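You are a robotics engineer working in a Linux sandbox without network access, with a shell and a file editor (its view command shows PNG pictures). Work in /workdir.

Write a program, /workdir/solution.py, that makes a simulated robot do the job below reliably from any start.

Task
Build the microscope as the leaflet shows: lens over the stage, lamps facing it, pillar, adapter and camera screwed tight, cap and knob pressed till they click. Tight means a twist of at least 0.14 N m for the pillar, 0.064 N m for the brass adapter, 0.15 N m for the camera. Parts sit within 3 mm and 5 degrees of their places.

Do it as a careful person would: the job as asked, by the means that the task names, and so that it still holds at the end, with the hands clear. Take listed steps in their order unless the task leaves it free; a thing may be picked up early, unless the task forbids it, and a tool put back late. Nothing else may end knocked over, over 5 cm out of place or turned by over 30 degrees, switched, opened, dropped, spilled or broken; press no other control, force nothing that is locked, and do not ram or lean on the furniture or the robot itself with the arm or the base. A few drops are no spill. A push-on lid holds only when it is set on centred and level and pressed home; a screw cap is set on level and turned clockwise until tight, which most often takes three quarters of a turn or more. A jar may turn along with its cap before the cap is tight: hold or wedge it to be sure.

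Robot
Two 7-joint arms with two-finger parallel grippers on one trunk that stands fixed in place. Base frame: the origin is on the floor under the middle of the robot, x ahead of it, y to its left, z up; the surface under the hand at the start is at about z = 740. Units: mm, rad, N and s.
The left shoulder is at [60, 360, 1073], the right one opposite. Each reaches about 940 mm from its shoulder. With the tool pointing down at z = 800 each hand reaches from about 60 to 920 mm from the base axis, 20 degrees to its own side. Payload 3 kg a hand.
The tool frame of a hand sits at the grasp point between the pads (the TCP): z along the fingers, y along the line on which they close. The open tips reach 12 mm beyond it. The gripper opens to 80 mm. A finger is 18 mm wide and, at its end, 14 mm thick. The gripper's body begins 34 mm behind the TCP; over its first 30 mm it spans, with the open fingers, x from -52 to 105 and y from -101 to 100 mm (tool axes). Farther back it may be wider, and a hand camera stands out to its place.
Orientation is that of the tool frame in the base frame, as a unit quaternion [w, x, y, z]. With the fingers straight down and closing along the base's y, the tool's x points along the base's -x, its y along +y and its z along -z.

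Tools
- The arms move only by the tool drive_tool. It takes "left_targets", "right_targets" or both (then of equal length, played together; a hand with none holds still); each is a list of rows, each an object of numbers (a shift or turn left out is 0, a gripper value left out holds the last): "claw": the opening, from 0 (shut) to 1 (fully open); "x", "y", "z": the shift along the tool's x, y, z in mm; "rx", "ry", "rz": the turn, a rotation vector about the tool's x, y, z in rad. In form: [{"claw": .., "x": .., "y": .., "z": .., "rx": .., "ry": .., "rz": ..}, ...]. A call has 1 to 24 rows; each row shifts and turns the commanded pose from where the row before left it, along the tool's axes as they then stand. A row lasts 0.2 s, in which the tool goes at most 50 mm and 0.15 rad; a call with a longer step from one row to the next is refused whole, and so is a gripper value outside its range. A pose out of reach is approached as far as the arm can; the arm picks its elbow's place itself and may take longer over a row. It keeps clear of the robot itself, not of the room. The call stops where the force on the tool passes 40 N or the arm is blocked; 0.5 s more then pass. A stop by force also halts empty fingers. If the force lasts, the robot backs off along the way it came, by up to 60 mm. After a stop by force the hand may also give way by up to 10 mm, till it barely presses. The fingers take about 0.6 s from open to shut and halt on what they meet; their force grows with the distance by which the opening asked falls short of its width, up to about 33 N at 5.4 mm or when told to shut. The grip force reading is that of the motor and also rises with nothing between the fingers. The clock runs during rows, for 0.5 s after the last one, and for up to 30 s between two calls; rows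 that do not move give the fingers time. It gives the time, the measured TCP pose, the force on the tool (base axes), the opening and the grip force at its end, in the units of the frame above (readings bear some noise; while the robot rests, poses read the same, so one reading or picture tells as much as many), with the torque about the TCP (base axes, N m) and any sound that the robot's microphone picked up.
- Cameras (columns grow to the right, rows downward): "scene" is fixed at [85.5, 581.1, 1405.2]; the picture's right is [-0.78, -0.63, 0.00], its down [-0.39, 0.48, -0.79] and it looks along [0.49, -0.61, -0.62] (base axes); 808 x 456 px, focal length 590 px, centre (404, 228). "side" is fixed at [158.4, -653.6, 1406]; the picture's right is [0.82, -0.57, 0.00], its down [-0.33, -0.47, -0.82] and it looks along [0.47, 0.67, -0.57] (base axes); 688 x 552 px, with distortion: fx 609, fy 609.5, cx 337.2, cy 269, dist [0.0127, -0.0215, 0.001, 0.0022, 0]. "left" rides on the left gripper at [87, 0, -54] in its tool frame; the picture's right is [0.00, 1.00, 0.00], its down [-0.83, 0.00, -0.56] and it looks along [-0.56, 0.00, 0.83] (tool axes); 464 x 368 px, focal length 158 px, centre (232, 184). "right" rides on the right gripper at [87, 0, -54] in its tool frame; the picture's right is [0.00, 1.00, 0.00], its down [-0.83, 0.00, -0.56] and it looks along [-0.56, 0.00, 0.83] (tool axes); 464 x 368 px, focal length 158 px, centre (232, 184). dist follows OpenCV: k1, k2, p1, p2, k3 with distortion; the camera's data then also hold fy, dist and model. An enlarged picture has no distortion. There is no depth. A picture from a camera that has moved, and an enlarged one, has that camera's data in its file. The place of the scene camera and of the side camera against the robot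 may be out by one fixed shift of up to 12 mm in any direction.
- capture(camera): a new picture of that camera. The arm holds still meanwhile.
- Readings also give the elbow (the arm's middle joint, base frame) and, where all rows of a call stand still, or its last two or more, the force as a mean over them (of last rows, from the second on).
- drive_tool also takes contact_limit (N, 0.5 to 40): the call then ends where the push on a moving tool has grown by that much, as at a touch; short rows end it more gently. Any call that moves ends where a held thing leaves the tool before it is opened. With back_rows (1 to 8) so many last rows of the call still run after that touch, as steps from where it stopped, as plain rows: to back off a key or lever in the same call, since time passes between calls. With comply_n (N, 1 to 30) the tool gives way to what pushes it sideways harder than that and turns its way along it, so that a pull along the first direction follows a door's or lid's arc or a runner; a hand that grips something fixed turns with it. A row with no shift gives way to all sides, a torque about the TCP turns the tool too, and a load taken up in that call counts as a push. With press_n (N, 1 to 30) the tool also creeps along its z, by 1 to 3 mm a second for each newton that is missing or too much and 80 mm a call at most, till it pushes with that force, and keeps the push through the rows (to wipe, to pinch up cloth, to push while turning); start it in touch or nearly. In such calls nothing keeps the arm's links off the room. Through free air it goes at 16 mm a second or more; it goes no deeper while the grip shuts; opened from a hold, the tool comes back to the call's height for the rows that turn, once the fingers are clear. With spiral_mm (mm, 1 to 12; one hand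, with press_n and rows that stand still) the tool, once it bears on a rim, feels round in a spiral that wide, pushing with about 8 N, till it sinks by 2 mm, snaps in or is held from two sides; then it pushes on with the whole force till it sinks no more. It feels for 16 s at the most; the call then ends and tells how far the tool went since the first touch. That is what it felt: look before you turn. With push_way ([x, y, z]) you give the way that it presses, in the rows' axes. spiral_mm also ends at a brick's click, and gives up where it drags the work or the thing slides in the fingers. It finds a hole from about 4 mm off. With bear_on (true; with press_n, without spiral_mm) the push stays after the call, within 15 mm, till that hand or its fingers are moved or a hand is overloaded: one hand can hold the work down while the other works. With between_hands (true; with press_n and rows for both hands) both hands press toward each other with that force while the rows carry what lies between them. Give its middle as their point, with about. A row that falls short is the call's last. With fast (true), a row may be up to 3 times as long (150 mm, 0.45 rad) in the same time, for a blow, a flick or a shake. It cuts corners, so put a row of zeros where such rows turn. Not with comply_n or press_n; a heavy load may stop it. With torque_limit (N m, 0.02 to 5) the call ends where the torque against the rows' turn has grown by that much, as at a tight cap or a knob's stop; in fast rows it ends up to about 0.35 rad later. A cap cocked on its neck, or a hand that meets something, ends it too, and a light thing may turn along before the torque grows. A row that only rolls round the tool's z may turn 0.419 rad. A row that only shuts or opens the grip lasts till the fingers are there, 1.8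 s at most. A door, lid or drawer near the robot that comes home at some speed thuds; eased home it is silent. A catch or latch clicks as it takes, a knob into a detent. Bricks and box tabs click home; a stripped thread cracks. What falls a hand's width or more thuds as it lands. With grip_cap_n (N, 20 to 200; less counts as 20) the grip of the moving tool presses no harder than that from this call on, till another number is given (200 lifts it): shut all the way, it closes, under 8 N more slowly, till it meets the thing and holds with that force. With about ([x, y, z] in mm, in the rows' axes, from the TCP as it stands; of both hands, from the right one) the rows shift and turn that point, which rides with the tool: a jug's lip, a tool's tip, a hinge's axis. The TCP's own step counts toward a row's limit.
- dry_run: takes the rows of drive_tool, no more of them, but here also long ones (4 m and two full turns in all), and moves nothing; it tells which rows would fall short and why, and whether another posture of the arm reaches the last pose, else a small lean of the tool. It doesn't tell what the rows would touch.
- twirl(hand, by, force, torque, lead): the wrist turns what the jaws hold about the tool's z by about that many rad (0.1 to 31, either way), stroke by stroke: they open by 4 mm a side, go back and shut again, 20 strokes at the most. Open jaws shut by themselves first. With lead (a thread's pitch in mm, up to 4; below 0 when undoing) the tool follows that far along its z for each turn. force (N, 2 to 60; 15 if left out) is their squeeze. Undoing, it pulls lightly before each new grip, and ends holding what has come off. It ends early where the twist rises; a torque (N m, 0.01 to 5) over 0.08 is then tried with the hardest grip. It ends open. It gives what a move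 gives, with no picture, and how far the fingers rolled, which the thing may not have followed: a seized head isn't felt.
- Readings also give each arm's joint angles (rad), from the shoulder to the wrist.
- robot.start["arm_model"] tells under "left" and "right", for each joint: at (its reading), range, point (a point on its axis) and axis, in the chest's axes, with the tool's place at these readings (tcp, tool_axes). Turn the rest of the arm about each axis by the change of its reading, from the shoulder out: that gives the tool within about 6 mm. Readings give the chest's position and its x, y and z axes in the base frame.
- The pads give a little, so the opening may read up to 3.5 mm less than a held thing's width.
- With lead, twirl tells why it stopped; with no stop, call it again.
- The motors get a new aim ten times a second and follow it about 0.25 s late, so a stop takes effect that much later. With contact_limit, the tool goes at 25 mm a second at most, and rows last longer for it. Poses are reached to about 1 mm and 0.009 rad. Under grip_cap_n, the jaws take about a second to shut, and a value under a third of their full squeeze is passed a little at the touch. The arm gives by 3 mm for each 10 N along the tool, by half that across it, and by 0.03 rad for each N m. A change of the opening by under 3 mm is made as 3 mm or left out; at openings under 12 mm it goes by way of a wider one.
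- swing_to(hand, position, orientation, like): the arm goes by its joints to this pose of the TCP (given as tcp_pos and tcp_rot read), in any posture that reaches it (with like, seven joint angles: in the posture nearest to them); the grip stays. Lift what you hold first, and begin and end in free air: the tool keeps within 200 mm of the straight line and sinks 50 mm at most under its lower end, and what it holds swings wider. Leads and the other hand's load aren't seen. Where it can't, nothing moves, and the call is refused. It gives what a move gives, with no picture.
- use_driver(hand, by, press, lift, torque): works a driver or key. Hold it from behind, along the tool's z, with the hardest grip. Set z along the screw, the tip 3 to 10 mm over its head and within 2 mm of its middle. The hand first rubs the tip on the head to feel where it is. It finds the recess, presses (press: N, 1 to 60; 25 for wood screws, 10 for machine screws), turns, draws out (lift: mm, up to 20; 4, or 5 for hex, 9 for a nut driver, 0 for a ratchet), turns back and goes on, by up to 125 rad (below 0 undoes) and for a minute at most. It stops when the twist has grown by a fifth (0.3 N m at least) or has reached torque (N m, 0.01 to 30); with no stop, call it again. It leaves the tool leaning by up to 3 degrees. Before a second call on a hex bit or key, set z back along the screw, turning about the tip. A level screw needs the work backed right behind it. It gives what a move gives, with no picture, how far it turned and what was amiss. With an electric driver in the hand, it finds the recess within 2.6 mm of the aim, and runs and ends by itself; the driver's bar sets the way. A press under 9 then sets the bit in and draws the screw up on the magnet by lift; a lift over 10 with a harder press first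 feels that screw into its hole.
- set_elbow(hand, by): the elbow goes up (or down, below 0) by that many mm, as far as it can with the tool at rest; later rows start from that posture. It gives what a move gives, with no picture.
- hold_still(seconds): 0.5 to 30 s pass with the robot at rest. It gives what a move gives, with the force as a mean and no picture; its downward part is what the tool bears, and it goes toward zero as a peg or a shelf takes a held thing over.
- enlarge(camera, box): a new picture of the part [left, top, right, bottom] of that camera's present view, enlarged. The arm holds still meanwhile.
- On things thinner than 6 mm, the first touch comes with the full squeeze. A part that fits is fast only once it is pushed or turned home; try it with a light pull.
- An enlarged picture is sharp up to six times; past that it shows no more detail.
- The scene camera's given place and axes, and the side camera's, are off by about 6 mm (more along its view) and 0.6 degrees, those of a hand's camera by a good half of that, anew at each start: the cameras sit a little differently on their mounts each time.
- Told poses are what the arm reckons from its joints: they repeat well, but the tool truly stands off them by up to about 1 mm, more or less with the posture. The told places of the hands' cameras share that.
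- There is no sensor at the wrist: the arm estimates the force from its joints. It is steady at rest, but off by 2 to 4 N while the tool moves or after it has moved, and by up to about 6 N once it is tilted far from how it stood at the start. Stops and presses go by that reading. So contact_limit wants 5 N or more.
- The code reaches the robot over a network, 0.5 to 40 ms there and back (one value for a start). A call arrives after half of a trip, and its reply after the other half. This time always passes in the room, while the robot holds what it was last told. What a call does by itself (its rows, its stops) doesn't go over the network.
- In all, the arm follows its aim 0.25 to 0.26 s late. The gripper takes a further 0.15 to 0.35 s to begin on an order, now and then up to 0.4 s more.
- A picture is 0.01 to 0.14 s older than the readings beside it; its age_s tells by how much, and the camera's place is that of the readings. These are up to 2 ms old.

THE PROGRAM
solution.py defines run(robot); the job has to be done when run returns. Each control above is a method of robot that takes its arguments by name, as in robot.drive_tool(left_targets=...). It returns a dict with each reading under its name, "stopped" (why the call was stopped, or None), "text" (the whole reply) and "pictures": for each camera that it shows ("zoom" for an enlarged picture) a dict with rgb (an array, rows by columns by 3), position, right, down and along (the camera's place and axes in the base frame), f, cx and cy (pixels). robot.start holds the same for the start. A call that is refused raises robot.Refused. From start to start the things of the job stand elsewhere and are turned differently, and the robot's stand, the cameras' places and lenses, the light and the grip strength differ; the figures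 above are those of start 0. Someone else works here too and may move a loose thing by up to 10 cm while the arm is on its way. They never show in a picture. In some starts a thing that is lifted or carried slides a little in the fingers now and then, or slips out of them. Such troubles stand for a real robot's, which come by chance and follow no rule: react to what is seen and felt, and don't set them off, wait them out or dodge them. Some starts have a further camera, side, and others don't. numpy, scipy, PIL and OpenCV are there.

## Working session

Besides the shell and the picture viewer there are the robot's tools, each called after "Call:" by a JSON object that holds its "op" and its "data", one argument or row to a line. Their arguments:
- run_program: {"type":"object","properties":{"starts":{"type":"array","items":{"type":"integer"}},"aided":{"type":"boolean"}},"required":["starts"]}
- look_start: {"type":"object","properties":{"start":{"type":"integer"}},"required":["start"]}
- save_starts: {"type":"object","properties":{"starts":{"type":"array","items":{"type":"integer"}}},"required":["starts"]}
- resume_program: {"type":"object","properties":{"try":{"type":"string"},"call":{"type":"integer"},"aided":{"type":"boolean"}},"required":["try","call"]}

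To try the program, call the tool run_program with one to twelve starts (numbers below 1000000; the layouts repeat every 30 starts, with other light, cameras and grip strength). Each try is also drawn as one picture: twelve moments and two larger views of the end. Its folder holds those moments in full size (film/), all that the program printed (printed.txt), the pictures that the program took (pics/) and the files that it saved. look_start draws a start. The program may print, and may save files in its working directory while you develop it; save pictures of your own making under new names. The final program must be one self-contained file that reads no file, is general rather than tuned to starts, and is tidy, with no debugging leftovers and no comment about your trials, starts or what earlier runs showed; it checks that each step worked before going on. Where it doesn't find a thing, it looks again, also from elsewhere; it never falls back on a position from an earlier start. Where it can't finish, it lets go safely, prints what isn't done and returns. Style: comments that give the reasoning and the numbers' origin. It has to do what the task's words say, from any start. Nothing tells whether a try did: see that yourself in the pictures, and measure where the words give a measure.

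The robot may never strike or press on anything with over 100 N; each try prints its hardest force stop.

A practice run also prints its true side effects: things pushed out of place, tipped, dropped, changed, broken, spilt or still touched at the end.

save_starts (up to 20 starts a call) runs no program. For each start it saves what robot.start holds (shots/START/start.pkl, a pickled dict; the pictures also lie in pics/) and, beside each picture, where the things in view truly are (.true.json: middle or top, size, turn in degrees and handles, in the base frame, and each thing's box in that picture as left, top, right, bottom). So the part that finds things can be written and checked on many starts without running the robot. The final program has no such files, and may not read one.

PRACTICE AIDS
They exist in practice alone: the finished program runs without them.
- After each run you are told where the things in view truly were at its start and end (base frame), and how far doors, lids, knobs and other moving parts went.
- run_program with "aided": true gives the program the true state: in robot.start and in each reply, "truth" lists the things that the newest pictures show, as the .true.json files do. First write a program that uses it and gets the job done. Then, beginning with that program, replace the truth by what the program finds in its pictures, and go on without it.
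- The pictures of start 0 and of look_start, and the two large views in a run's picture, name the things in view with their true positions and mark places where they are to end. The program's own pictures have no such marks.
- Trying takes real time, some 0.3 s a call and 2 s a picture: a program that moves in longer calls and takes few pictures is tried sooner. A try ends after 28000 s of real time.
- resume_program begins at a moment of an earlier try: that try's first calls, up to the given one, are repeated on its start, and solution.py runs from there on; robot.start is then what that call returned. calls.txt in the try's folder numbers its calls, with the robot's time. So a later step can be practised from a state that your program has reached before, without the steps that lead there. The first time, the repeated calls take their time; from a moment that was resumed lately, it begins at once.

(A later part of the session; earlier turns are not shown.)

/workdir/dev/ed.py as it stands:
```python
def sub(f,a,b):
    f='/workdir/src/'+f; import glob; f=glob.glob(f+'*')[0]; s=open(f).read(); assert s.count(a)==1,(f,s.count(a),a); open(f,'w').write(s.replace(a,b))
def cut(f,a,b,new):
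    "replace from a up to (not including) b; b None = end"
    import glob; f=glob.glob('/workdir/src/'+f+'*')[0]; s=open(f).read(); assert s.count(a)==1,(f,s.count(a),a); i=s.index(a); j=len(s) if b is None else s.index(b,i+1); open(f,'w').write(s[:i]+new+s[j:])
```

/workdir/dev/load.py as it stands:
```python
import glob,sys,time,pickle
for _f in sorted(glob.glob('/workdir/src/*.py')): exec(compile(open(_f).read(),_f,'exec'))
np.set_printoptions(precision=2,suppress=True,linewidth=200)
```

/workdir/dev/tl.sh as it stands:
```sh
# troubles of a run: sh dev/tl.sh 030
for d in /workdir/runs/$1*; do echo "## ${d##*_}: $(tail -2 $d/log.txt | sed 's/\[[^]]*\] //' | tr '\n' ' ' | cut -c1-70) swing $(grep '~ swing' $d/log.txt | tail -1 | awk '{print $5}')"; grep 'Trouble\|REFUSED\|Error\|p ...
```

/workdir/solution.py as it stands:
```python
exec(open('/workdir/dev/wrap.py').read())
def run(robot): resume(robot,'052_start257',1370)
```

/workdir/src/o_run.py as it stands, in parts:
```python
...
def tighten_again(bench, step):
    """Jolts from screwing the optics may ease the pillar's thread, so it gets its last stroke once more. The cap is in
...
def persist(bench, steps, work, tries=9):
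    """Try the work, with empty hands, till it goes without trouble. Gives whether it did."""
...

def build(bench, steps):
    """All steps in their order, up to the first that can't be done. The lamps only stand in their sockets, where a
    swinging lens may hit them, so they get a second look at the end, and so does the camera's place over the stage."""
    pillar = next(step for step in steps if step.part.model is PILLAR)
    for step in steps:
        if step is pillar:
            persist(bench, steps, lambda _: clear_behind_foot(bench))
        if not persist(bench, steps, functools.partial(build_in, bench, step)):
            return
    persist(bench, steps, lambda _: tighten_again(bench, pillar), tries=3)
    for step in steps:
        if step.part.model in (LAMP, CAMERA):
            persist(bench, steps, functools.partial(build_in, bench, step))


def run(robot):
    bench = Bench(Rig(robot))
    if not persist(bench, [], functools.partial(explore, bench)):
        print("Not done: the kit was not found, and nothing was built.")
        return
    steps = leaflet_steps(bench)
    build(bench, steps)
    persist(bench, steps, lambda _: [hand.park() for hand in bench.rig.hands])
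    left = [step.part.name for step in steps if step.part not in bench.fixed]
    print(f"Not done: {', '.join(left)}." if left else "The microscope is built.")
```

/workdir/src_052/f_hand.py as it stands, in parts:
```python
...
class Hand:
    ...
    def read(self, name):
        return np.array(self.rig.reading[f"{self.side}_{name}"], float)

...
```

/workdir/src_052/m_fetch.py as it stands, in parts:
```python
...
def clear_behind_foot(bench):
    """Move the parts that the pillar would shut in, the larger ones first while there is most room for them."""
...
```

```bash
cd /workdir; cat runs/055_start257/log.txt | cut -c1-170
```

```text
[0 t0] ===== again
[3 t0] TRUE before again pil 89 ada 141 cam 4 foot -90.0
[3 t0] take pillar [674.8  36.4 857. ] t0 l tilt0 z138 lean75 yaw65 o14 c0.1
[9 t1821]    ~ glance pillar [ 0.4 -0.  -0. ] [-0.  0.  0.] 0.77
[21 t1834] TRUE after  again pil 80 ada 140 cam 5 foot -90.0
[21 t1834] ===== lamp cpu2
[31 t1845]    ~ refit foot [-0.4 -0.4 -0. ] [ 0.  0. -0.] 0.79
[31 t1845] The lamp is 0.5 mm aside, 0.6 mm above and 0.6 degrees off its seat.
[31 t1845] ===== lamp cpu3
[42 t1860]    ~ refit foot [-1.1 -0.6 -0.2] [ 0.  0. -0.] 0.82
[42 t1860] The lamp is 0.4 mm aside, 0.3 mm above and 0.7 degrees off its seat.
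[42 t1860] ===== camera cpu4
[53 t1876]    ~ refit foot [1.2 0.8 0.1] [-0.  0.  0.] 0.71
[53 t1876]    ~ swing -15.7 mm
[61 t1884]    ~ refit adapter [ 0.4 -0.1  0.1] [-0. -0. -0.] 0.79
[61 t1884] The camera is 0.1 mm aside, -1.0 mm above and 0.5 degrees off its seat.
[61 t1884] Trouble: the lens is not over the stage.
[61 t1884] ===== camera cpu8
[61 t1884] survey l
[69 t1897]    ~ refit foot [ 0.  -0.4  0.1] [ 0.  0. -0.] 0.81
[78 t1910]    ~ refit foot [0.  0.6 0.1] [ 0.  -0.   0.1] 0.74
[78 t1910]    ~ swing -15.5 mm
[84 t1918] locate camera [585.5  53.1 915.9] t2 -> 
[84 t1918] regrip camera [585.5  53.1 915.9] t2
[84 t1918] take camera [585.5  53.1 915.9] t2 l tilt0 z37 lean2 yaw-12 o14 c0.0
[88 t1926]    ~ glance camera [-0. -0. -0.] [-0.   0.   0.1] 0.81
[91 t1932] centre_lens l
[95 t1938]    push [-1.  2. 10.] [583.3  36.8 929.8]
[110 t1955]    ~ refit foot [ 0.1  0.1 -0.1] [ 0.  0. -0.] 0.85
[110 t1955]    ~ swing -0.6 mm
[118 t1964]    ~ refit adapter [-0.7 -0.4  0.1] [ 0.  0. -0.] 0.92
[118 t1964] The camera is 0.2 mm aside, -1.0 mm above and 2.1 degrees off its seat.
[123 t1968] TRUE end pil nan ada 141 cam 5 foot None
[123 t1968] end
```

View /workdir/runs/055_start257/film.png

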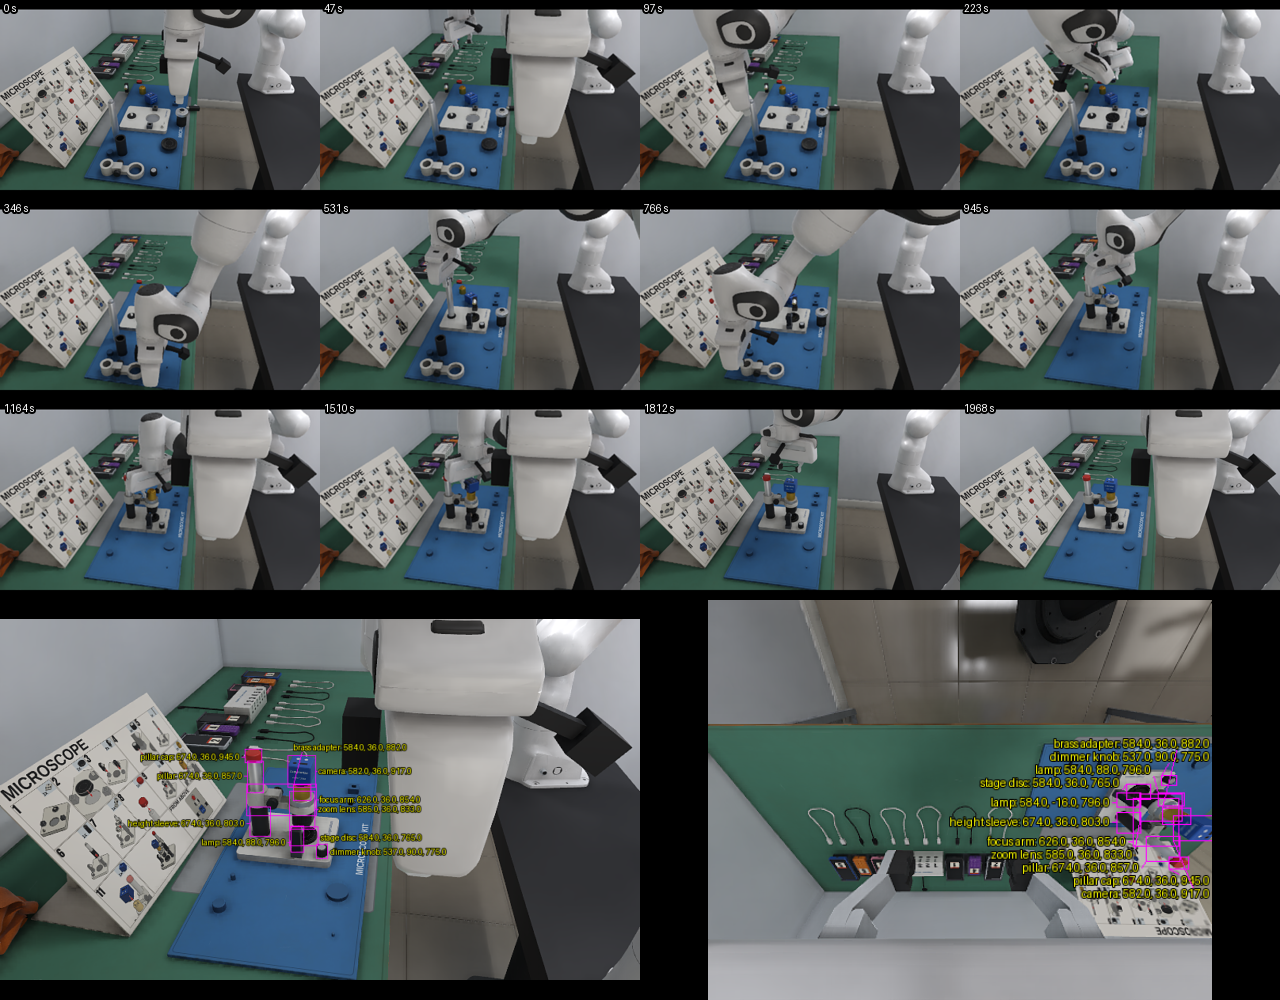

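```bash
cd /workdir && python3 - <<'EOF'
import glob,re,collections
c=collections.Counter(); n=0
for d in sorted(glob.glob('runs/04[6-8]_*')+glob.glob('runs/052_*')):
    n+=1; step=phase=''
    for l in open(d+'/log.txt'):
        w=l.split()
        if '=====' in l: step=w[3]; phase=''
        elif len(w)>2 and w[2] in 'take put_down hand_over insert screw regrip centre_lens lay_aside drag survey'.split(): phase=w[2]
        elif 'passed its limit' in l: c[step,phase]+=1
print(n,c)
EOF
python3 - <<'EOF'
exec(open('/workdir/dev/ed.py').read())
cut('o_','def build(bench, steps):','def run(robot):','''def build(bench, steps):
    """All steps in their order, up to the first that can't be done. The focus arm follows the pillar's last stroke,
    and the lamps only stand in their sockets, where a swinging lens may hit them; so these get a second look."""
    lamps, pillar, camera = ([step for step in steps if step.part.model is model] for model in (LAMP, PILLAR, CAMERA))
    for step in steps:
        if step in pillar:
            persist(bench, steps, lambda _: clear_behind_foot(bench))
        if not persist(bench, steps, functools.partial(build_in, bench, step)):
            return
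    persist(bench, steps, lambda _: tighten_again(bench, *pillar), tries=3)
    for step in camera + lamps + camera:
        persist(bench, steps, functools.partial(build_in, bench, step))


''')
EOF
tail -32 src/o_run.py
```

```text
40 Counter({('adapter', 'screw'): 18, ('camera', 'screw'): 18, ('lamp', 'drag'): 1, ('knob', 'insert'): 1, ('adapter', 'centre_lens'): 1, ('adapter', 'insert'): 1})
            free_hands(bench, steps)
            work(attempt)
            return True
        except Trouble as trouble:
            print(f"Trouble: {trouble}.")
    return False


def build(bench, steps):
    """All steps in their order, up to the first that can't be done. The focus arm follows the pillar's last stroke,
    and the lamps only stand in their sockets, where a swinging lens may hit them; so these get a second look."""
    lamps, pillar, camera = ([step for step in steps if step.part.model is model] for model in (LAMP, PILLAR, CAMERA))
    for step in steps:
        if step in pillar:
            persist(bench, steps, lambda _: clear_behind_foot(bench))
        if not persist(bench, steps, functools.partial(build_in, bench, step)):
            return
    persist(bench, steps, lambda _: tighten_again(bench, *pillar), tries=3)
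    for step in camera + lamps + camera:
        persist(bench, steps, functools.partial(build_in, bench, step))


def run(robot):
    bench = Bench(Rig(robot))
    if not persist(bench, [], functools.partial(explore, bench)):
        print("Not done: the kit was not found, and nothing was built.")
        return
    steps = leaflet_steps(bench)
    build(bench, steps)
    persist(bench, steps, lambda _: [hand.park() for hand in bench.rig.hands])
    left = [step.part.name for step in steps if step.part not in bench.fixed]
    print(f"Not done: {', '.join(left)}." if left else "The microscope is built.")
```

```bash
cd /workdir && python3 - <<'EOF'
exec(open('/workdir/dev/ed.py').read())
sub('o_','''    persist(bench, steps, lambda _: tighten_again(bench, *pillar), tries=3)
''','''    if not persist(bench, steps, lambda _: tighten_again(bench, *pillar), tries=3):
        print("Not done: the pillar was screwed tight, but it could not be tried once more at the end.")
''')
EOF
awk 'length>120' src/*.py; python3 dev/unused.py; echo "exec(open('/workdir/dev/wrap.py').read())" > solution.py; python3 -c "exec(open('/workdir/solution.py').read()); print('ok')"
```

```text
unused run
unused local sweep layer
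unused local edges eye
ok
```

Call:
{"op": "run_program", "data": {
  "starts": [603,600,628,626,624,620,622,605,602,607,611,618],
  "aided": true
}}

```text
start 603: the program ran to its end; ended at 2668 s after 1864 calls; force stops 1, the hardest at 40 N; side effects: none; picture: runs/056_start603/film.png
truly, at the start (base frame, mm): stage disc middle [593.0, 275.0, 761.0], turned -90.0 degrees; lamp middle [540.0, 219.0, 757.0], turned -95.0 degrees; lamp middle [565.0, -66.0, 757.0], turned 160.0 degrees; height sleeve middle [842.0, 363.0, 783.0], turned 70.0 degrees; focus arm middle [758.0, 445.0, 765.0], turned -101.0 degrees; zoom lens middle [840.0, 0.0, 784.0], turned -11.0 degrees; dimmer knob middle [650.0, 415.0, 756.0], turned 40.0 degrees; pillar middle [793.0, 265.0, 837.0], turned -90.0 degrees; pillar cap middle [790.0, -184.0, 752.0], turned -170.0 degrees; brass adapter middle [528.0, -137.0, 762.0], turned 70.0 degrees; camera middle [709.0, -14.0, 771.0], turned 135.0 degrees; microscope foot middle [708.0, 135.0, 764.0], turned -90.0 degrees; microscope work board middle [693.0, 135.0, 751.0], turned -90.0 degrees
truly, at the end (base frame, mm): stage disc middle [686.0, 135.0, 765.0], turned -140.0 degrees; lamp middle [686.0, 187.0, 796.0], turned -90.0 degrees; lamp middle [686.0, 83.0, 796.0], turned 90.0 degrees; height sleeve middle [776.0, 135.0, 803.0], turned -44.0 degrees; focus arm middle [728.0, 136.0, 854.0], turned -91.0 degrees; zoom lens middle [687.0, 136.0, 833.0], turned 66.0 degrees; dimmer knob middle [638.0, 189.0, 775.0], turned -155.0 degrees; pillar middle [776.0, 135.0, 857.0], turned 0.0 degrees; pillar cap middle [776.0, 135.0, 945.0], turned -148.0 degrees; brass adapter middle [685.0, 136.0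, 881.0], turned -130.0 degrees; camera middle [684.0, 136.0, 916.0], turned 52.0 degrees

start 600: the program ran to its end; ended at 2096 s after 1549 calls; force stops 2, the hardest at 40 N; side effects: none; picture: runs/056_start600/film.png
truly, at the start (base frame, mm): stage disc middle [493.0, 125.0, 761.0], turned -90.0 degrees; lamp middle [750.0, -30.0, 756.0], turned 151.0 degrees; lamp middle [717.0, -376.0, 770.0], turned -69.0 degrees; height sleeve middle [651.0, 178.0, 783.0], turned 28.0 degrees; focus arm middle [569.0, 309.0, 763.0], turned -122.0 degrees; zoom lens middle [727.0, -149.0, 784.0], turned -32.0 degrees; dimmer knob middle [580.0, 208.0, 756.0], turned 83.0 degrees; pillar middle [693.0, 115.0, 837.0], turned -90.0 degrees; pillar cap middle [749.0, -231.0, 753.0], turned -122.0 degrees; brass adapter middle [689.0, -262.0, 766.0], turned 28.0 degrees; camera middle [469.0, -83.0, 771.0], turned 75.0 degrees; white charging lead middle [717.0, -410.0, 742.0]; small flat plug middle [816.0, -384.0, 744.0], turned -90.0 degrees; microscope foot middle [608.0, -15.0, 764.0], turned -90.0 degrees; microscope work board middle [593.0, -15.0, 751.0], turned -90.0 degrees; wide plug middle [817.0, -436.0, 744.0], turned -90.0 degrees
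truly, at the end (base frame, mm): stage disc middle [582.0, -13.0, 765.0], turned -139.0 degrees; lamp middle [582.0, 39.0, 796.0], turned -90.0 degrees; lamp middle [582.0, -66.0, 796.0], turned 90.0 degrees; height sleeve middle [672.0, -13.0, 803.0], turned 35.0 degrees; focus arm middle [623.0, -14.0, 854.0], turned -90.0 degrees; zoom lens middle [582.0, -14.0, 833.0], turned 15.0 degrees; dimmer knob middle [534.0, 41.0, 775.0], turned -124.0 degrees; pillar middle [672.0, -13.0, 857.0], turned -19.0 degrees; pillar cap middle [671.0, -13.0, 945.0], turned -126.0 degrees; brass adapter middle [581.0, -14.0, 882.0], turned 94.0 degrees; camera middle [579.0, -14.0, 917.0], turned -42.0 degrees

start 628: the program ran to its end; ended at 2418 s after 1725 calls; force stops 3, the hardest at 40 N; side effects: none; picture: runs/056_start628/film.png
truly, at the start (base frame, mm): stage disc middle [443.0, 225.0, 761.0], turned -90.0 degrees; lamp middle [715.0, -24.0, 749.0], turned 131.0 degrees; lamp middle [396.0, -172.0, 757.0], turned 134.0 degrees; height sleeve middle [742.0, 372.0, 758.0], turned 94.0 degrees; focus arm middle [515.0, 396.0, 765.0], turned -143.0 degrees; zoom lens middle [689.0, -85.0, 784.0], turned -110.0 degrees; dimmer knob middle [424.0, 345.0, 756.0], turned 160.0 degrees; pillar middle [643.0, 215.0, 837.0], turned -90.0 degrees; pillar cap middle [655.0, -229.0, 754.0], turned -175.0 degrees; brass adapter middle [647.0, -162.0, 766.0], turned 164.0 degrees; camera middle [396.0, 11.0, 771.0], turned 39.0 degrees; microscope foot middle [558.0, 85.0, 764.0], turned -90.0 degrees; white charging lead middle [667.0, -310.0, 742.0]; microscope work board middle [543.0, 85.0, 751.0], turned -90.0 degrees; small flat plug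 middle [766.0, -284.0, 744.0], turned -90.0 degrees; microscope leaflet middle [848.0, 85.0, 873.0], turned -90.0 degrees
truly, at the end (base frame, mm): stage disc middle [534.0, 85.0, 765.0], turned -139.0 degrees; lamp middle [534.0, 33.0, 796.0], turned 90.0 degrees; lamp middle [534.0, 137.0, 796.0], turned -90.0 degrees; height sleeve middle [624.0, 84.0, 803.0], turned 129.0 degrees; focus arm middle [576.0, 84.0, 854.0], turned -90.0 degrees; zoom lens middle [535.0, 84.0, 833.0], turned 175.0 degrees; dimmer knob middle [486.0, 139.0, 775.0], turned 3.0 degrees; pillar middle [624.0, 84.0, 857.0], turned -10.0 degrees; pillar cap middle [624.0, 84.0, 945.0], turned 111.0 degrees; brass adapter middle [533.0, 84.0, 882.0], turned 166.0 degrees; camera middle [532.0, 84.0, 917.0], turned -130.0 degrees

start 626: the program ran to its end; ended at 2372 s after 1713 calls; force stops 3, the hardest at 40 N; side effects: none; picture: runs/056_start626/film.png
truly, at the start (base frame, mm): stage disc middle [493.0, 175.0, 761.0], turned -90.0 degrees; lamp middle [526.0, -75.0, 757.0], turned 38.0 degrees; lamp middle [442.0, -242.0, 757.0], turned -85.0 degrees; height sleeve middle [799.0, 276.0, 758.0], turned -84.0 degrees; focus arm middle [641.0, 338.0, 765.0], turned -149.0 degrees; zoom lens middle [707.0, -83.0, 784.0], turned -81.0 degrees; dimmer knob middle [475.0, 365.0, 751.0], turned -170.0 degrees; pillar middle [693.0, 165.0, 837.0], turned -90.0 degrees; pillar cap middle [668.0, -182.0, 755.0], turned -113.0 degrees; brass adapter middle [761.0, -224.0, 762.0], turned 79.0 degrees; camera middle [432.0, 43.0, 768.0], turned 57.0 degrees; white charging lead middle [717.0, -360.0, 742.0]; small flat plug middle [816.0, -334.0, 744.0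], turned -90.0 degrees; microscope foot middle [608.0, 35.0, 764.0], turned -90.0 degrees; wide plug middle [817.0, -386.0, 744.0], turned -90.0 degrees; microscope work board middle [593.0, 35.0, 751.0], turned -90.0 degrees
truly, at the end (base frame, mm): stage disc middle [583.0, 35.0, 765.0], turned -134.0 degrees; lamp middle [583.0, 87.0, 796.0], turned -90.0 degrees; lamp middle [583.0, -18.0, 796.0], turned 90.0 degrees; height sleeve middle [673.0, 35.0, 803.0], turned -27.0 degrees; focus arm middle [625.0, 35.0, 854.0], turned -90.0 degrees; zoom lens middle [584.0, 34.0, 833.0], turned -46.0 degrees; dimmer knob middle [535.0, 89.0, 775.0], turned -65.0 degrees; pillar middle [673.0, 35.0, 857.0], turned -12.0 degrees; pillar cap middle [673.0, 35.0, 945.0], turned -114.0 degrees; brass adapter middle [582.0, 34.0, 882.0], turned 135.0 degrees; camera middle [581.0, 34.0, 917.0], turned 4.0 degrees

start 624: the program ran to its end; ended at 2382 s after 1737 calls; force stops 0; side effects: none; picture: runs/056_start624/film.png
truly, at the start (base frame, mm): stage disc middle [543.0, 75.0, 761.0], turned -90.0 degrees; lamp middle [534.0, -76.0, 757.0], turned -75.0 degrees; lamp middle [752.0, -279.0, 757.0], turned -91.0 degrees; height sleeve middle [755.0, 167.0, 783.0], turned 178.0 degrees; focus arm middle [638.0, 213.0, 765.0], turned -47.0 degrees; zoom lens middle [517.0, -172.0, 784.0], turned -112.0 degrees; dimmer knob middle [473.0, 145.0, 751.0], turned -89.0 degrees; pillar middle [743.0, 65.0, 837.0], turned -90.0 degrees; pillar cap middle [826.0, -394.0, 747.0], turned 167.0 degrees; brass adapter middle [825.0, -317.0, 758.0], turned 16.0 degrees; camera middle [842.0, -220.0, 762.0], turned 18.0 degrees; microscope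 foot middle [658.0, -65.0, 764.0], turned -90.0 degrees; microscope work board middle [643.0, -65.0, 751.0], turned -90.0 degrees; white charging lead middle [767.0, -460.0, 742.0]; small flat plug middle [866.0, -434.0, 744.0], turned -90.0 degrees
truly, at the end (base frame, mm): stage disc middle [632.0, -66.0, 765.0], turned -40.0 degrees; lamp middle [632.0, -13.0, 796.0], turned -90.0 degrees; lamp middle [632.0, -118.0, 796.0], turned 90.0 degrees; height sleeve middle [723.0, -65.0, 803.0], turned -168.0 degrees; focus arm middle [674.0, -65.0, 854.0], turned -91.0 degrees; zoom lens middle [633.0, -64.0, 833.0], turned -39.0 degrees; dimmer knob middle [585.0, -11.0, 775.0], turned 175.0 degrees; pillar middle [723.0, -65.0, 857.0], turned -15.0 degrees; pillar cap middle [722.0, -65.0, 945.0], turned 165.0 degrees; brass adapter middle [632.0, -65.0, 882.0], turned 24.0 degrees; camera middle [631.0, -65.0, 917.0], turned -11.0 degrees

start 620: the program ran to its end; ended at 2111 s after 1570 calls; force stops 2, the hardest at 40 N; side effects: none; picture: runs/056_start620/film.png
truly, at the start (base frame, mm): stage disc middle [493.0, 225.0, 761.0], turned -90.0 degrees; lamp middle [753.0, 105.0, 755.0], turned 47.0 degrees; lamp middle [460.0, -201.0, 757.0], turned 49.0 degrees; height sleeve middle [648.0, 379.0, 783.0], turned 90.0 degrees; focus arm middle [464.0, 347.0, 765.0], turned 119.0 degrees; zoom lens middle [693.0, -45.0, 784.0], turned -90.0 degrees; dimmer knob middle [585.0, 384.0, 756.0], turned -137.0 degrees; pillar middle [693.0, 215.0, 837.0], turned -90.0 degrees; pillar cap middle [456.0, -136.0, 755.0], turned 120.0 degrees; brass adapter middle [726.0, -206.0, 766.0], turned -174.0 degrees; camera middle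 [471.0, 63.0, 771.0], turned 165.0 degrees; microscope foot middle [608.0, 85.0, 764.0], turned -90.0 degrees; microscope work board middle [593.0, 85.0, 751.0], turned -90.0 degrees; white charging lead middle [717.0, -310.0, 742.0]; small flat plug middle [816.0, -284.0, 744.0], turned -90.0 degrees; wide plug middle [817.0, -336.0, 744.0], turned -90.0 degrees
truly, at the end (base frame, mm): stage disc middle [584.0, 86.0, 765.0], turned -45.0 degrees; lamp middle [584.0, 138.0, 796.0], turned -90.0 degrees; lamp middle [584.0, 33.0, 796.0], turned 90.0 degrees; height sleeve middle [674.0, 86.0, 803.0], turned 87.0 degrees; focus arm middle [625.0, 86.0, 854.0], turned -90.0 degrees; zoom lens middle [584.0, 86.0, 833.0], turned -21.0 degrees; dimmer knob middle [536.0, 140.0, 775.0], turned 25.0 degrees; pillar middle [674.0, 86.0, 857.0], turned -14.0 degrees; pillar cap middle [674.0, 86.0, 945.0], turned 114.0 degrees; brass adapter middle [583.0, 85.0, 882.0], turned -85.0 degrees; camera middle [582.0, 85.0, 917.0], turned 24.0 degrees

start 622: the program ran to its end; ended at 2132 s after 1600 calls; force stops 3, the hardest at 40 N; side effects: none; picture: runs/056_start622/film.png
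truly, at the start (base frame, mm): stage disc middle [443.0, 225.0, 761.0], turned -90.0 degrees; lamp middle [437.0, -18.0, 757.0], turned -81.0 degrees; lamp middle [383.0, -159.0, 770.0], turned -44.0 degrees; height sleeve middle [753.0, 311.0, 757.0], turned -89.0 degrees; focus arm middle [563.0, 278.0, 765.0], turned -1.0 degrees; zoom lens middle [747.0, 81.0, 763.0], turned -99.0 degrees; dimmer knob middle [490.0, 367.0, 756.0], turned -54.0 degrees; pillar middle [643.0, 215.0, 837.0], turned -90.0 degrees; pillar cap middle [627.0, -140.0, 755.0], turned -36.0 degrees; brass adapter middle [707.0, -222.0, 762.0], turned 161.0 degrees; camera middle [710.0, 26.0, 767.0], turned -136.0 degrees; small flat plug middle [766.0, -284.0, 744.0], turned -90.0 degrees; white charging lead middle [667.0, -310.0, 742.0]; microscope foot middle [558.0, 85.0, 764.0], turned -90.0 degrees; microscope leaflet middle [895.0, 92.0, 873.0], turned -77.0 degrees; microscope work board middle [543.0, 85.0, 751.0], turned -90.0 degrees
truly, at the end (base frame, mm): stage disc middle [533.0, 85.0, 765.0], turned -128.0 degrees; lamp middle [533.0, 137.0, 796.0], turned -90.0 degrees; lamp middle [533.0, 33.0, 796.0], turned 90.0 degrees; height sleeve middle [623.0, 85.0, 803.0], turned 15.0 degrees; focus arm middle [575.0, 85.0, 854.0], turned -90.0 degrees; zoom lens middle [534.0, 85.0, 833.0], turned -84.0 degrees; dimmer knob middle [485.0, 139.0, 775.0], turned 113.0 degrees; pillar middle [623.0, 85.0, 857.0], turned -10.0 degrees; pillar cap middle [623.0, 85.0, 945.0], turned -50.0 degrees; brass adapter middle [533.0, 85.0, 882.0], turned -165.0 degrees; camera middle [531.0, 85.0, 917.0], turned 47.0 degrees

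start 605: the program ran to its end; ended at 2158 s after 1564 calls; force stops 1, the hardest at 40 N; side effects: none; picture: runs/056_start605/film.png
truly, at the start (base frame, mm): stage disc middle [393.0, 225.0, 761.0], turned -90.0 degrees; lamp middle [352.0, 33.0, 757.0], turned -111.0 degrees; lamp middle [677.0, -226.0, 748.0], turned -40.0 degrees; height sleeve middle [669.0, 280.0, 775.0], turned -150.0 degrees; focus arm middle [479.0, 300.0, 765.0], turned -90.0 degrees; zoom lens middle [593.0, -45.0, 784.0], turned -90.0 degrees; dimmer knob middle [490.0, 384.0, 756.0], turned -15.0 degrees; pillar middle [593.0, 215.0, 837.0], turned -90.0 degrees; pillar cap middle [668.0, -122.0, 747.0], turned 47.0 degrees; brass adapter middle [578.0, -118.0, 766.0], turned 149.0 degrees; camera middle [499.0, -69.0, 771.0], turned 14.0 degrees; microscope foot middle [508.0, 85.0, 764.0], turned -90.0 degrees; microscope work board middle [493.0, 85.0, 751.0], turned -90.0 degrees; microscope leaflet middle [807.0, 68.0, 873.0], turned -91.0 degrees; white charging lead middle [617.0, -310.0, 742.0]; small flat plug middle [716.0, -284.0, 744.0], turned -90.0 degrees
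truly, at the end (base frame, mm): stage disc middle [480.0, 85.0, 765.0], turned -40.0 degrees; lamp middle [480.0, 138.0, 796.0], turned -90.0 degrees; lamp middle [481.0, 34.0, 796.0], turned 89.0 degrees; height sleeve middle [571.0, 86.0, 803.0], turned -172.0 degrees; focus arm middle [522.0, 86.0, 854.0], turned -90.0 degrees; zoom lens middle [481.0, 86.0, 833.0], turned -32.0 degrees; dimmer knob middle [432.0, 140.0, 775.0], turned 155.0 degrees; pillar middle [570.0, 86.0, 857.0], turned -31.0 degrees; pillar cap middle [570.0, 86.0, 945.0], turned 44.0 degrees; brass adapter middle [479.0, 86.0, 882.0], turned -132.0 degrees; camera middle [478.0, 87.0, 917.0], turned 161.0 degrees

start 602: the program ran to its end; ended at 2088 s after 1568 calls; force stops 0; side effects: none; picture: runs/056_start602/film.png
truly, at the start (base frame, mm): stage disc middle [393.0, 225.0, 761.0], turned -90.0 degrees; lamp middle [332.0, 115.0, 754.0], turned -165.0 degrees; lamp middle [563.0, -176.0, 757.0], turned -11.0 degrees; height sleeve middle [676.0, 339.0, 775.0], turned 150.0 degrees; focus arm middle [504.0, 312.0, 765.0], turned 12.0 degrees; zoom lens middle [432.0, -57.0, 784.0], turned -101.0 degrees; dimmer knob middle [367.0, 301.0, 756.0], turned -161.0 degrees; pillar middle [593.0, 215.0, 837.0], turned -90.0 degrees; pillar cap middle [630.0, -231.0, 753.0], turned 15.0 degrees; brass adapter middle [642.0, -142.0, 766.0], turned -167.0 degrees; camera middle [540.0, -64.0, 771.0], turned -52.0 degrees; small flat plug middle [716.0, -284.0, 744.0], turned -90.0 degrees; white charging lead middle [617.0, -310.0, 742.0]; microscope leaflet middle [843.0, 71.0, 873.0], turned -92.0 degrees; wide plug middle [717.0, -336.0, 744.0],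 turned -90.0 degrees; microscope foot middle [508.0, 85.0, 764.0], turned -90.0 degrees
truly, at the end (base frame, mm): stage disc middle [483.0, 85.0, 765.0], turned -141.0 degrees; lamp middle [484.0, 138.0, 796.0], turned -90.0 degrees; lamp middle [483.0, 33.0, 796.0], turned 90.0 degrees; height sleeve middle [574.0, 85.0, 803.0], turned 126.0 degrees; focus arm middle [525.0, 85.0, 854.0], turned -90.0 degrees; zoom lens middle [485.0, 85.0, 833.0], turned -26.0 degrees; dimmer knob middle [436.0, 140.0, 775.0], turned 6.0 degrees; pillar middle [574.0, 85.0, 857.0], turned -21.0 degrees; pillar cap middle [574.0, 85.0, 945.0], turned -74.0 degrees; brass adapter middle [483.0, 85.0, 882.0], turned -50.0 degrees; camera middle [482.0, 84.0, 917.0], turned -104.0 degrees

start 607: the program ran to its end; ended at 2268 s after 1628 calls; force stops 3, the hardest at 40 N; side effects: none; picture: runs/056_start607/film.png
truly, at the start (base frame, mm): stage disc middle [543.0, 125.0, 761.0], turned -90.0 degrees; lamp middle [585.0, -164.0, 757.0], turned 21.0 degrees; lamp middle [476.0, -274.0, 749.0], turned -12.0 degrees; height sleeve middle [855.0, 200.0, 757.0], turned -87.0 degrees; focus arm middle [629.0, 200.0, 765.0], turned -90.0 degrees; zoom lens middle [805.0, -66.0, 767.0], turned 142.0 degrees; dimmer knob middle [587.0, 304.0, 753.0], turned 175.0 degrees; pillar middle [743.0, 115.0, 837.0], turned -90.0 degrees; pillar cap middle [729.0, -224.0, 755.0], turned -10.0 degrees; brass adapter middle [808.0, -260.0, 762.0], turned -142.0 degrees; camera middle [505.0, -97.0, 771.0], turned -80.0 degrees; microscope foot middle [658.0, -15.0, 764.0], turned -90.0 degrees; microscope work board middle [643.0, -15.0, 751.0], turned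 -90.0 degrees; white charging lead middle [767.0, -410.0, 742.0]; small flat plug middle [866.0, -384.0, 744.0], turned -90.0 degrees; black charging lead middle [768.0, -534.0, 742.0]
truly, at the end (base frame, mm): stage disc middle [635.0, -15.0, 765.0], turned -45.0 degrees; lamp middle [635.0, 37.0, 796.0], turned -90.0 degrees; lamp middle [635.0, -67.0, 796.0], turned 90.0 degrees; height sleeve middle [725.0, -15.0, 803.0], turned -32.0 degrees; focus arm middle [677.0, -14.0, 854.0], turned -91.0 degrees; zoom lens middle [636.0, -14.0, 833.0], turned 170.0 degrees; dimmer knob middle [587.0, 40.0, 775.0], turned 57.0 degrees; pillar middle [725.0, -15.0, 857.0], turned -3.0 degrees; pillar cap middle [725.0, -15.0, 945.0], turned -7.0 degrees; brass adapter middle [634.0, -14.0, 882.0], turned -87.0 degrees; camera middle [633.0, -14.0, 917.0], turned 179.0 degrees

start 611: the program ran to its end; ended at 2019 s after 1541 calls; force stops 2, the hardest at 40 N; side effects: none; picture: runs/056_start611/film.png
truly, at the start (base frame, mm): stage disc middle [543.0, 125.0, 761.0], turned -90.0 degrees; lamp middle [663.0, -132.0, 757.0], turned 17.0 degrees; lamp middle [769.0, -353.0, 770.0], turned -43.0 degrees; height sleeve middle [739.0, 279.0, 783.0], turned -174.0 degrees; focus arm middle [629.0, 200.0, 765.0], turned -90.0 degrees; zoom lens middle [734.0, -190.0, 784.0], turned -19.0 degrees; dimmer knob middle [548.0, 291.0, 756.0], turned 146.0 degrees; pillar middle [743.0, 115.0, 837.0], turned -90.0 degrees; pillar cap middle [763.0, -269.0, 755.0], turned -178.0 degrees; brass adapter middle [831.0, -311.0, 758.0], turned -120.0 degrees; camera middle [520.0, 32.0, 771.0], turned 28.0 degrees; microscope foot middle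 [658.0, -15.0, 764.0], turned -90.0 degrees; microscope work board middle [643.0, -15.0, 751.0], turned -90.0 degrees; white charging lead middle [767.0, -410.0, 742.0]; small flat plug middle [866.0, -384.0, 744.0], turned -90.0 degrees; black charging lead middle [768.0, -534.0, 742.0]
truly, at the end (base frame, mm): stage disc middle [633.0, -14.0, 765.0], turned -144.0 degrees; lamp middle [634.0, 38.0, 796.0], turned -90.0 degrees; lamp middle [633.0, -66.0, 796.0], turned 90.0 degrees; height sleeve middle [724.0, -14.0, 803.0], turned -157.0 degrees; focus arm middle [675.0, -14.0, 854.0], turned -89.0 degrees; zoom lens middle [635.0, -15.0, 833.0], turned 62.0 degrees; dimmer knob middle [586.0, 40.0, 775.0], turned -52.0 degrees; pillar middle [724.0, -14.0, 857.0], turned -20.0 degrees; pillar cap middle [724.0, -14.0, 945.0], turned -148.0 degrees; brass adapter middle [633.0, -15.0, 882.0], turned 19.0 degrees; camera middle [632.0, -15.0, 917.0], turned -126.0 degrees

start 618: the program ran to its end; ended at 2090 s after 1529 calls; force stops 2, the hardest at 40 N; side effects: none; picture: runs/056_start618/film.png
truly, at the start (base frame, mm): stage disc middle [393.0, 125.0, 761.0], turned -90.0 degrees; lamp middle [494.0, -142.0, 757.0], turned -155.0 degrees; lamp middle [349.0, -297.0, 757.0], turned 70.0 degrees; height sleeve middle [627.0, 262.0, 783.0], turned -126.0 degrees; focus arm middle [507.0, 203.0, 765.0], turned 176.0 degrees; zoom lens middle [692.0, -19.0, 763.0], turned 111.0 degrees; dimmer knob middle [434.0, 272.0, 756.0], turned 147.0 degrees; pillar middle [593.0, 115.0, 837.0], turned -90.0 degrees; pillar cap middle [339.0, -236.0, 753.0], turned -130.0 degrees; brass adapter middle [600.0, -269.0,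 766.0], turned -119.0 degrees; camera middle [374.0, -89.0, 771.0], turned 98.0 degrees; white charging lead middle [617.0, -410.0, 742.0]; microscope foot middle [508.0, -15.0, 764.0], turned -90.0 degrees; microscope work board middle [493.0, -15.0, 751.0], turned -90.0 degrees; small flat plug middle [716.0, -384.0, 744.0], turned -90.0 degrees; wide plug middle [717.0, -436.0, 744.0], turned -90.0 degrees
truly, at the end (base frame, mm): stage disc middle [484.0, -14.0, 765.0], turned -45.0 degrees; lamp middle [484.0, 38.0, 796.0], turned -90.0 degrees; lamp middle [484.0, -67.0, 796.0], turned 89.0 degrees; height sleeve middle [574.0, -14.0, 803.0], turned -113.0 degrees; focus arm middle [526.0, -14.0, 854.0], turned -90.0 degrees; zoom lens middle [485.0, -15.0, 833.0], turned -103.0 degrees; dimmer knob middle [437.0, 40.0, 775.0], turned -49.0 degrees; pillar middle [574.0, -14.0, 857.0], turned -21.0 degrees; pillar cap middle [574.0, -14.0, 945.0], turned -121.0 degrees; brass adapter middle [483.0, -15.0, 882.0], turned -31.0 degrees; camera middle [482.0, -15.0, 917.0], turned -5.0 degrees
```

```bash
cd /workdir && for d in runs/056_*; do echo "$d $(grep -E 'is built|Not done|Traceback' $d/log.txt | cut -d']' -f2)"; grep 'TRUE \(after\|end\|before again\)' $d/log.txt | awk '{printf "%s ", ($4=="end"?"end":$4=="before"?"b4":$5)":"; for(i=5;i<=NF;i++) if($i=="pil"||$i=="ada"||$i=="cam") printf "%s ",$(i+1); printf "| "}'; echo; sed -n '/===== again/,$p' $d/log.txt | grep -E 'Trouble|swing|  !' | cut -c1-130 | tr '\n' ';'; echo; done
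```

```text
runs/056_start600  The microscope is built.
pillar: 71 30 47 | adapter: 73 79 162 | camera: 74 79 -136 | b4: 74 80 -137 | b4: 74 80 -137 | again: 71 80 -137 | end: nan 79 -136 | 
[1408 t1915] Trouble: the pillar is not where it was.;[1441 t1961]    ~ swing -5.7 mm;[1449 t1970] Trouble: the lens is not over the stage.;[1465 t1992]    ~ swing -5.9 mm;[1496 t2036]    ~ swing 0.0 mm;[1536 t2083]    ~ swing 0.2 mm;
runs/056_start602  The microscope is built.
pillar: 69 -66 115 | adapter: 70 -24 -149 | camera: 72 -24 -54 | b4: 72 -25 -53 | again: 69 -24 -54 | end: nan -24 -54 | 
[1456 t1949]    ~ swing -3.9 mm;[1464 t1959] Trouble: the lens is not over the stage.;[1484 t1980]    ~ swing -4.0 mm;[1517 t2028]    ~ swing 0.2 mm;[1555 t2075]    ~ swing 0.2 mm;
runs/056_start603  The microscope is built.
pillar: 90 111 64 | adapter: 90 164 179 | camera: 94 164 -178 | b4: 94 164 -178 | again: 90 164 -178 | end: nan 164 -178 | 
[1755 t2518]    ~ swing -3.7 mm;[1763 t2528] Trouble: the lens is not over the stage.;[1782 t2558]    ~ swing -3.7 mm;[1813 t2604]    ~ swing -0.9 mm;[1851 t2655]    ~ swing -1.1 mm;
runs/056_start605  The microscope is built.
pillar: 59 -149 -135 | adapter: 61 -101 21 | camera: 62 -100 -67 | b4: 62 -100 -67 | again: 59 -100 -67 | end: nan -100 -67 | 
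[1452 t2020]    ~ swing -4.2 mm;[1460 t2030] Trouble: the lens is not over the stage.;[1480 t2052]    ~ swing -4.0 mm;[1513 t2099]    ~ swing -0.5 mm;[1551 t2145]    ~ swing -0.6 mm;
runs/056_start607  The microscope is built.
pillar: 87 101 62 | adapter: 88 103 -127 | camera: 88 103 -93 | b4: 88 103 -93 | again: 87 103 -93 | end: nan 103 -94 | 
[1518 t2121]    ~ swing -2.6 mm;[1526 t2130] Trouble: the lens is not over the stage.;[1543 t2157]    ~ swing -2.8 mm;[1576 t2206]    ~ swing -0.9 mm;[1615 t2254]    ~ swing -0.9 mm;
runs/056_start611  The microscope is built.
pillar: 70 -101 148 | adapter: 72 -43 -161 | camera: 70 -43 -145 | b4: 70 -42 -145 | again: 70 -43 -145 | end: nan -43 -145 | 
[1489 t1955]    ~ swing 1.2 mm;[1528 t2006]    ~ swing 1.2 mm;
runs/056_start618  The microscope is built.
pillar: 70 157 -143 | adapter: 70 71 -11 | camera: 71 72 26 | b4: 71 72 26 | b4: 71 72 26 | again: 69 71 27 | end: nan 72 26 | 
[1386 t1909] Trouble: the pillar is not where it was.;[1417 t1941]    ~ swing -2.6 mm;[1425 t1952] Trouble: the lens is not over the stage.;[1444 t1973]    ~ swing -2.5 mm;[1477 t2024]    ~ swing -0.2 mm;[1516 t2076]    ~ swing -0.1 mm;
runs/056_start620  The microscope is built.
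pillar: 76 -106 -21 | adapter: 76 -64 48 | camera: 77 -64 109 | b4: 77 -64 109 | again: 76 -64 109 | end: nan -64 109 | 
[1464 t1972]    ~ swing -1.8 mm;[1472 t1982] Trouble: the lens is not over the stage.;[1490 t2007]    ~ swing -1.8 mm;[1521 t2055]    ~ swing -0.1 mm;[1557 t2097]    ~ swing -0.2 mm;
runs/056_start622  The microscope is built.
pillar: 80 -80 19 | adapter: 80 -80 166 | camera: 80 -80 -149 | b4: 80 -80 -149 | again: 80 -81 -148 | end: nan -81 -148 | 
[1550 t2070]    ~ swing -0.3 mm;[1586 t2118]    ~ swing -0.4 mm;
runs/056_start624  The microscope is built.
pillar: 75 128 2 | adapter: 75 64 -147 | camera: 75 63 -35 | b4: 75 63 -35 | again: 75 63 -35 | end: nan 63 -35 | 
[1686 t2321]    ~ swing -1.4 mm;[1723 t2368]    ~ swing -1.3 mm;
runs/056_start626  The microscope is built.
pillar: 79 136 -23 | adapter: 79 -179 150 | camera: 80 -179 -132 | b4: 80 -179 -131 | again: 78 -179 -131 | end: nan -179 -131 | 
[1602 t2231]    ~ swing -1.7 mm;[1610 t2240] Trouble: the lens is not over the stage.;[1628 t2264]    ~ swing -1.7 mm;[1660 t2311]    ~ swing 0.1 mm;[1700 t2359]    ~ swing 0.1 mm;
runs/056_start628  The microscope is built.
pillar: 80 -48 -125 | adapter: 80 -8 -32 | camera: 81 -9 64 | b4: 81 -8 63 | again: 80 -9 64 | end: nan -9 64 | 
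[1620 t2282]    ~ swing -2.8 mm;[1628 t2291] Trouble: the lens is not over the stage.;[1646 t2316]    ~ swing -2.9 mm;[1677 t2361]    ~ swing 0.1 mm;[1712 t2404]    ~ swing 0.2 mm;
```

```bash
cd /workdir && sh dev/tl.sh 056 100 8
```

```text
## start600: TRUE end pil nan ada 79 cam -136 foot None end cpu202  swing 0.2
[675] the lens is not over the stage.
[1060] ! r [579.5 -12.7 888.9] F [-0. 1. 0.] w32.8 LIMIT
[1307] ! r [578.3 -12.1 932.9] F [1. 0. 1.] w43.6 LIMIT
[1408] the pillar is not where it was.
[1449] the lens is not over the stage.
## start602: TRUE end pil nan ada -24 cam -54 foot None end cpu202  swing 0.2
[275] the knob is not where it was.
[654] the lens is not over the stage.
[1362] the lens is not over the stage.
[1464] the lens is not over the stage.
## start603: TRUE end pil nan ada 164 cam -178 foot None end cpu316  swing -1.1
[667] the lens is not over the stage.
[759] the cap is not where it was.
[1184] the right hand fell 20 mm short of its aim.
[1259] ! l [678.9 135.3 880.8] F [2. 2. 0.] w33.6 LIMIT
[1561] the right hand fell 20 mm short of its aim.
[1668] the lens is not over the stage.
[1763] the lens is not over the stage.
## start605: TRUE end pil nan ada -100 cam -67 foot None end cpu233  swing -0.6
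[365] the pillar slipped out of the left hand.
[689] the lens is not over the stage.
[1077] ! r [477.8 86.6 887.4] F [-0. -2. 2.] w33.1 LIMIT
[1460] the lens is not over the stage.
## start607: TRUE end pil nan ada 103 cam -94 foot None end cpu219  swing -0.9
[435] there is no room to turn the pillar.
[1082] ! r [631.4 -11.8 887.8] F [-2. -2. 4.] w32.8 LIMIT
[1089] ! r [632.3 -10.9 887.6] F [-5. -2. 5.] w32.8 LIMIT
[1109] ! r [631.2 -12.4 886.7] F [-1. -3. 0.] w33.6 LIMIT
[1427] the lens is not over the stage.
[1526] the lens is not over the stage.
## start611: TRUE end pil nan ada -43 cam -145 foot None end cpu157  swing 1.2
[93] the foot was not found.
[1046] ! r [628.9 -9.5 888.2] F [-3. -1. 8.] w33.5 LIMIT
[1361] ! l [630.5 -11. 923.2] F [-0. 2. -1.] w43.9 LIMIT
[1401] the lens is not over the stage.
## start618: TRUE end pil nan ada 72 cam 26 foot None end cpu171  swing -0.1
[906] ! r [479.7 -17.5 889.1] F [-2. 0. 0.] w37.5 LIMIT
[947] ! r [479. -17.5 889.1] F [-3. 1. 2.] w32.9 LIMIT
[1386] the pillar is not where it was.
[1425] the lens is not over the stage.
## start620: TRUE end pil nan ada -64 cam 109 foot None end cpu183  swing -0.2
[308] the fingers closed on something other than the knob.
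[995] ! r [580.2 85.4 888.9] F [ 1. -0. -0.] w35.9 LIMIT
[1071] ! r [580.9 87.3 884.1] F [2. 0. 4.] w33.0 LIMIT
[1472] the lens is not over the stage.
## start622: TRUE end pil nan ada -81 cam -148 foot None end cpu180  swing -0.4
[753] REFUSED swing_to it found no way there; nothing moved
[1140] ! r [528.3 84. 883.1] F [ 1. -2. 1.] w32.9 LIMIT
[1206] ! r [528.6 84. 931.7] F [ 2. -1. 0.] w43.8 LIMIT
[1206] the right hand ran into something.
[1484] ! l [531.3 84.4 931.5] F [-2. 1. 4.] w43.8 LIMIT
## start624: TRUE end pil nan ada 63 cam -35 foot None end cpu214  swing -1.3
[279] REFUSED swing_to it found no way there; nothing moved
[711] the lens is not over the stage.
[1491] the lens is not over the stage.
[1553] the lens is not over the stage.
[1612] the lens is not over the stage.
## start626: TRUE end pil nan ada -179 cam -131 foot None end cpu264  swing 0.1
[149] the lamp is not where it was.
[354] the knob has slid in the fingers.
[402] the knob is not where it was.
[1145] ! r [576.9 37.3 889.1] F [1. 1. 1.] w32.6 LIMIT
[1167] ! r [580.1 38. 888. ] F [-1. -0. 2.] w33.0 LIMIT
[1445] ! l [581.6 37.1 930.8] F [-1. 2. -1.] w43.9 LIMIT
[1512] the lens is not over the stage.
[1610] the lens is not over the stage.
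## start628: TRUE end pil nan ada -9 cam 64 foot None end cpu267  swing 0.2
[344] drag lamp [714.8 -24.3 748.9] t90 r tilt0 z31 lean0 yaw-15 o14 c0.0
[374] drag lamp [722.1 8.6 748.9] t90 l tilt0 z31 lean0 yaw-15 o14 c0.0
[400] drag lamp [730.1 44.1 749.3] t90 l tilt0 z30 lean0 yaw0 o14 c0.1
[1100] ! r [530.4 87.7 889.4] F [1. 2. 0.] w36.0 LIMIT
[1500] ! l [532.4 89.2 916.1] F [2. 1. 1.] w43.9 LIMIT
[1551] ! l [531.5 91.4 919.9] F [ 2. 0. -0.] w43.9 LIMIT
[1628] the lens is not over the stage.
```

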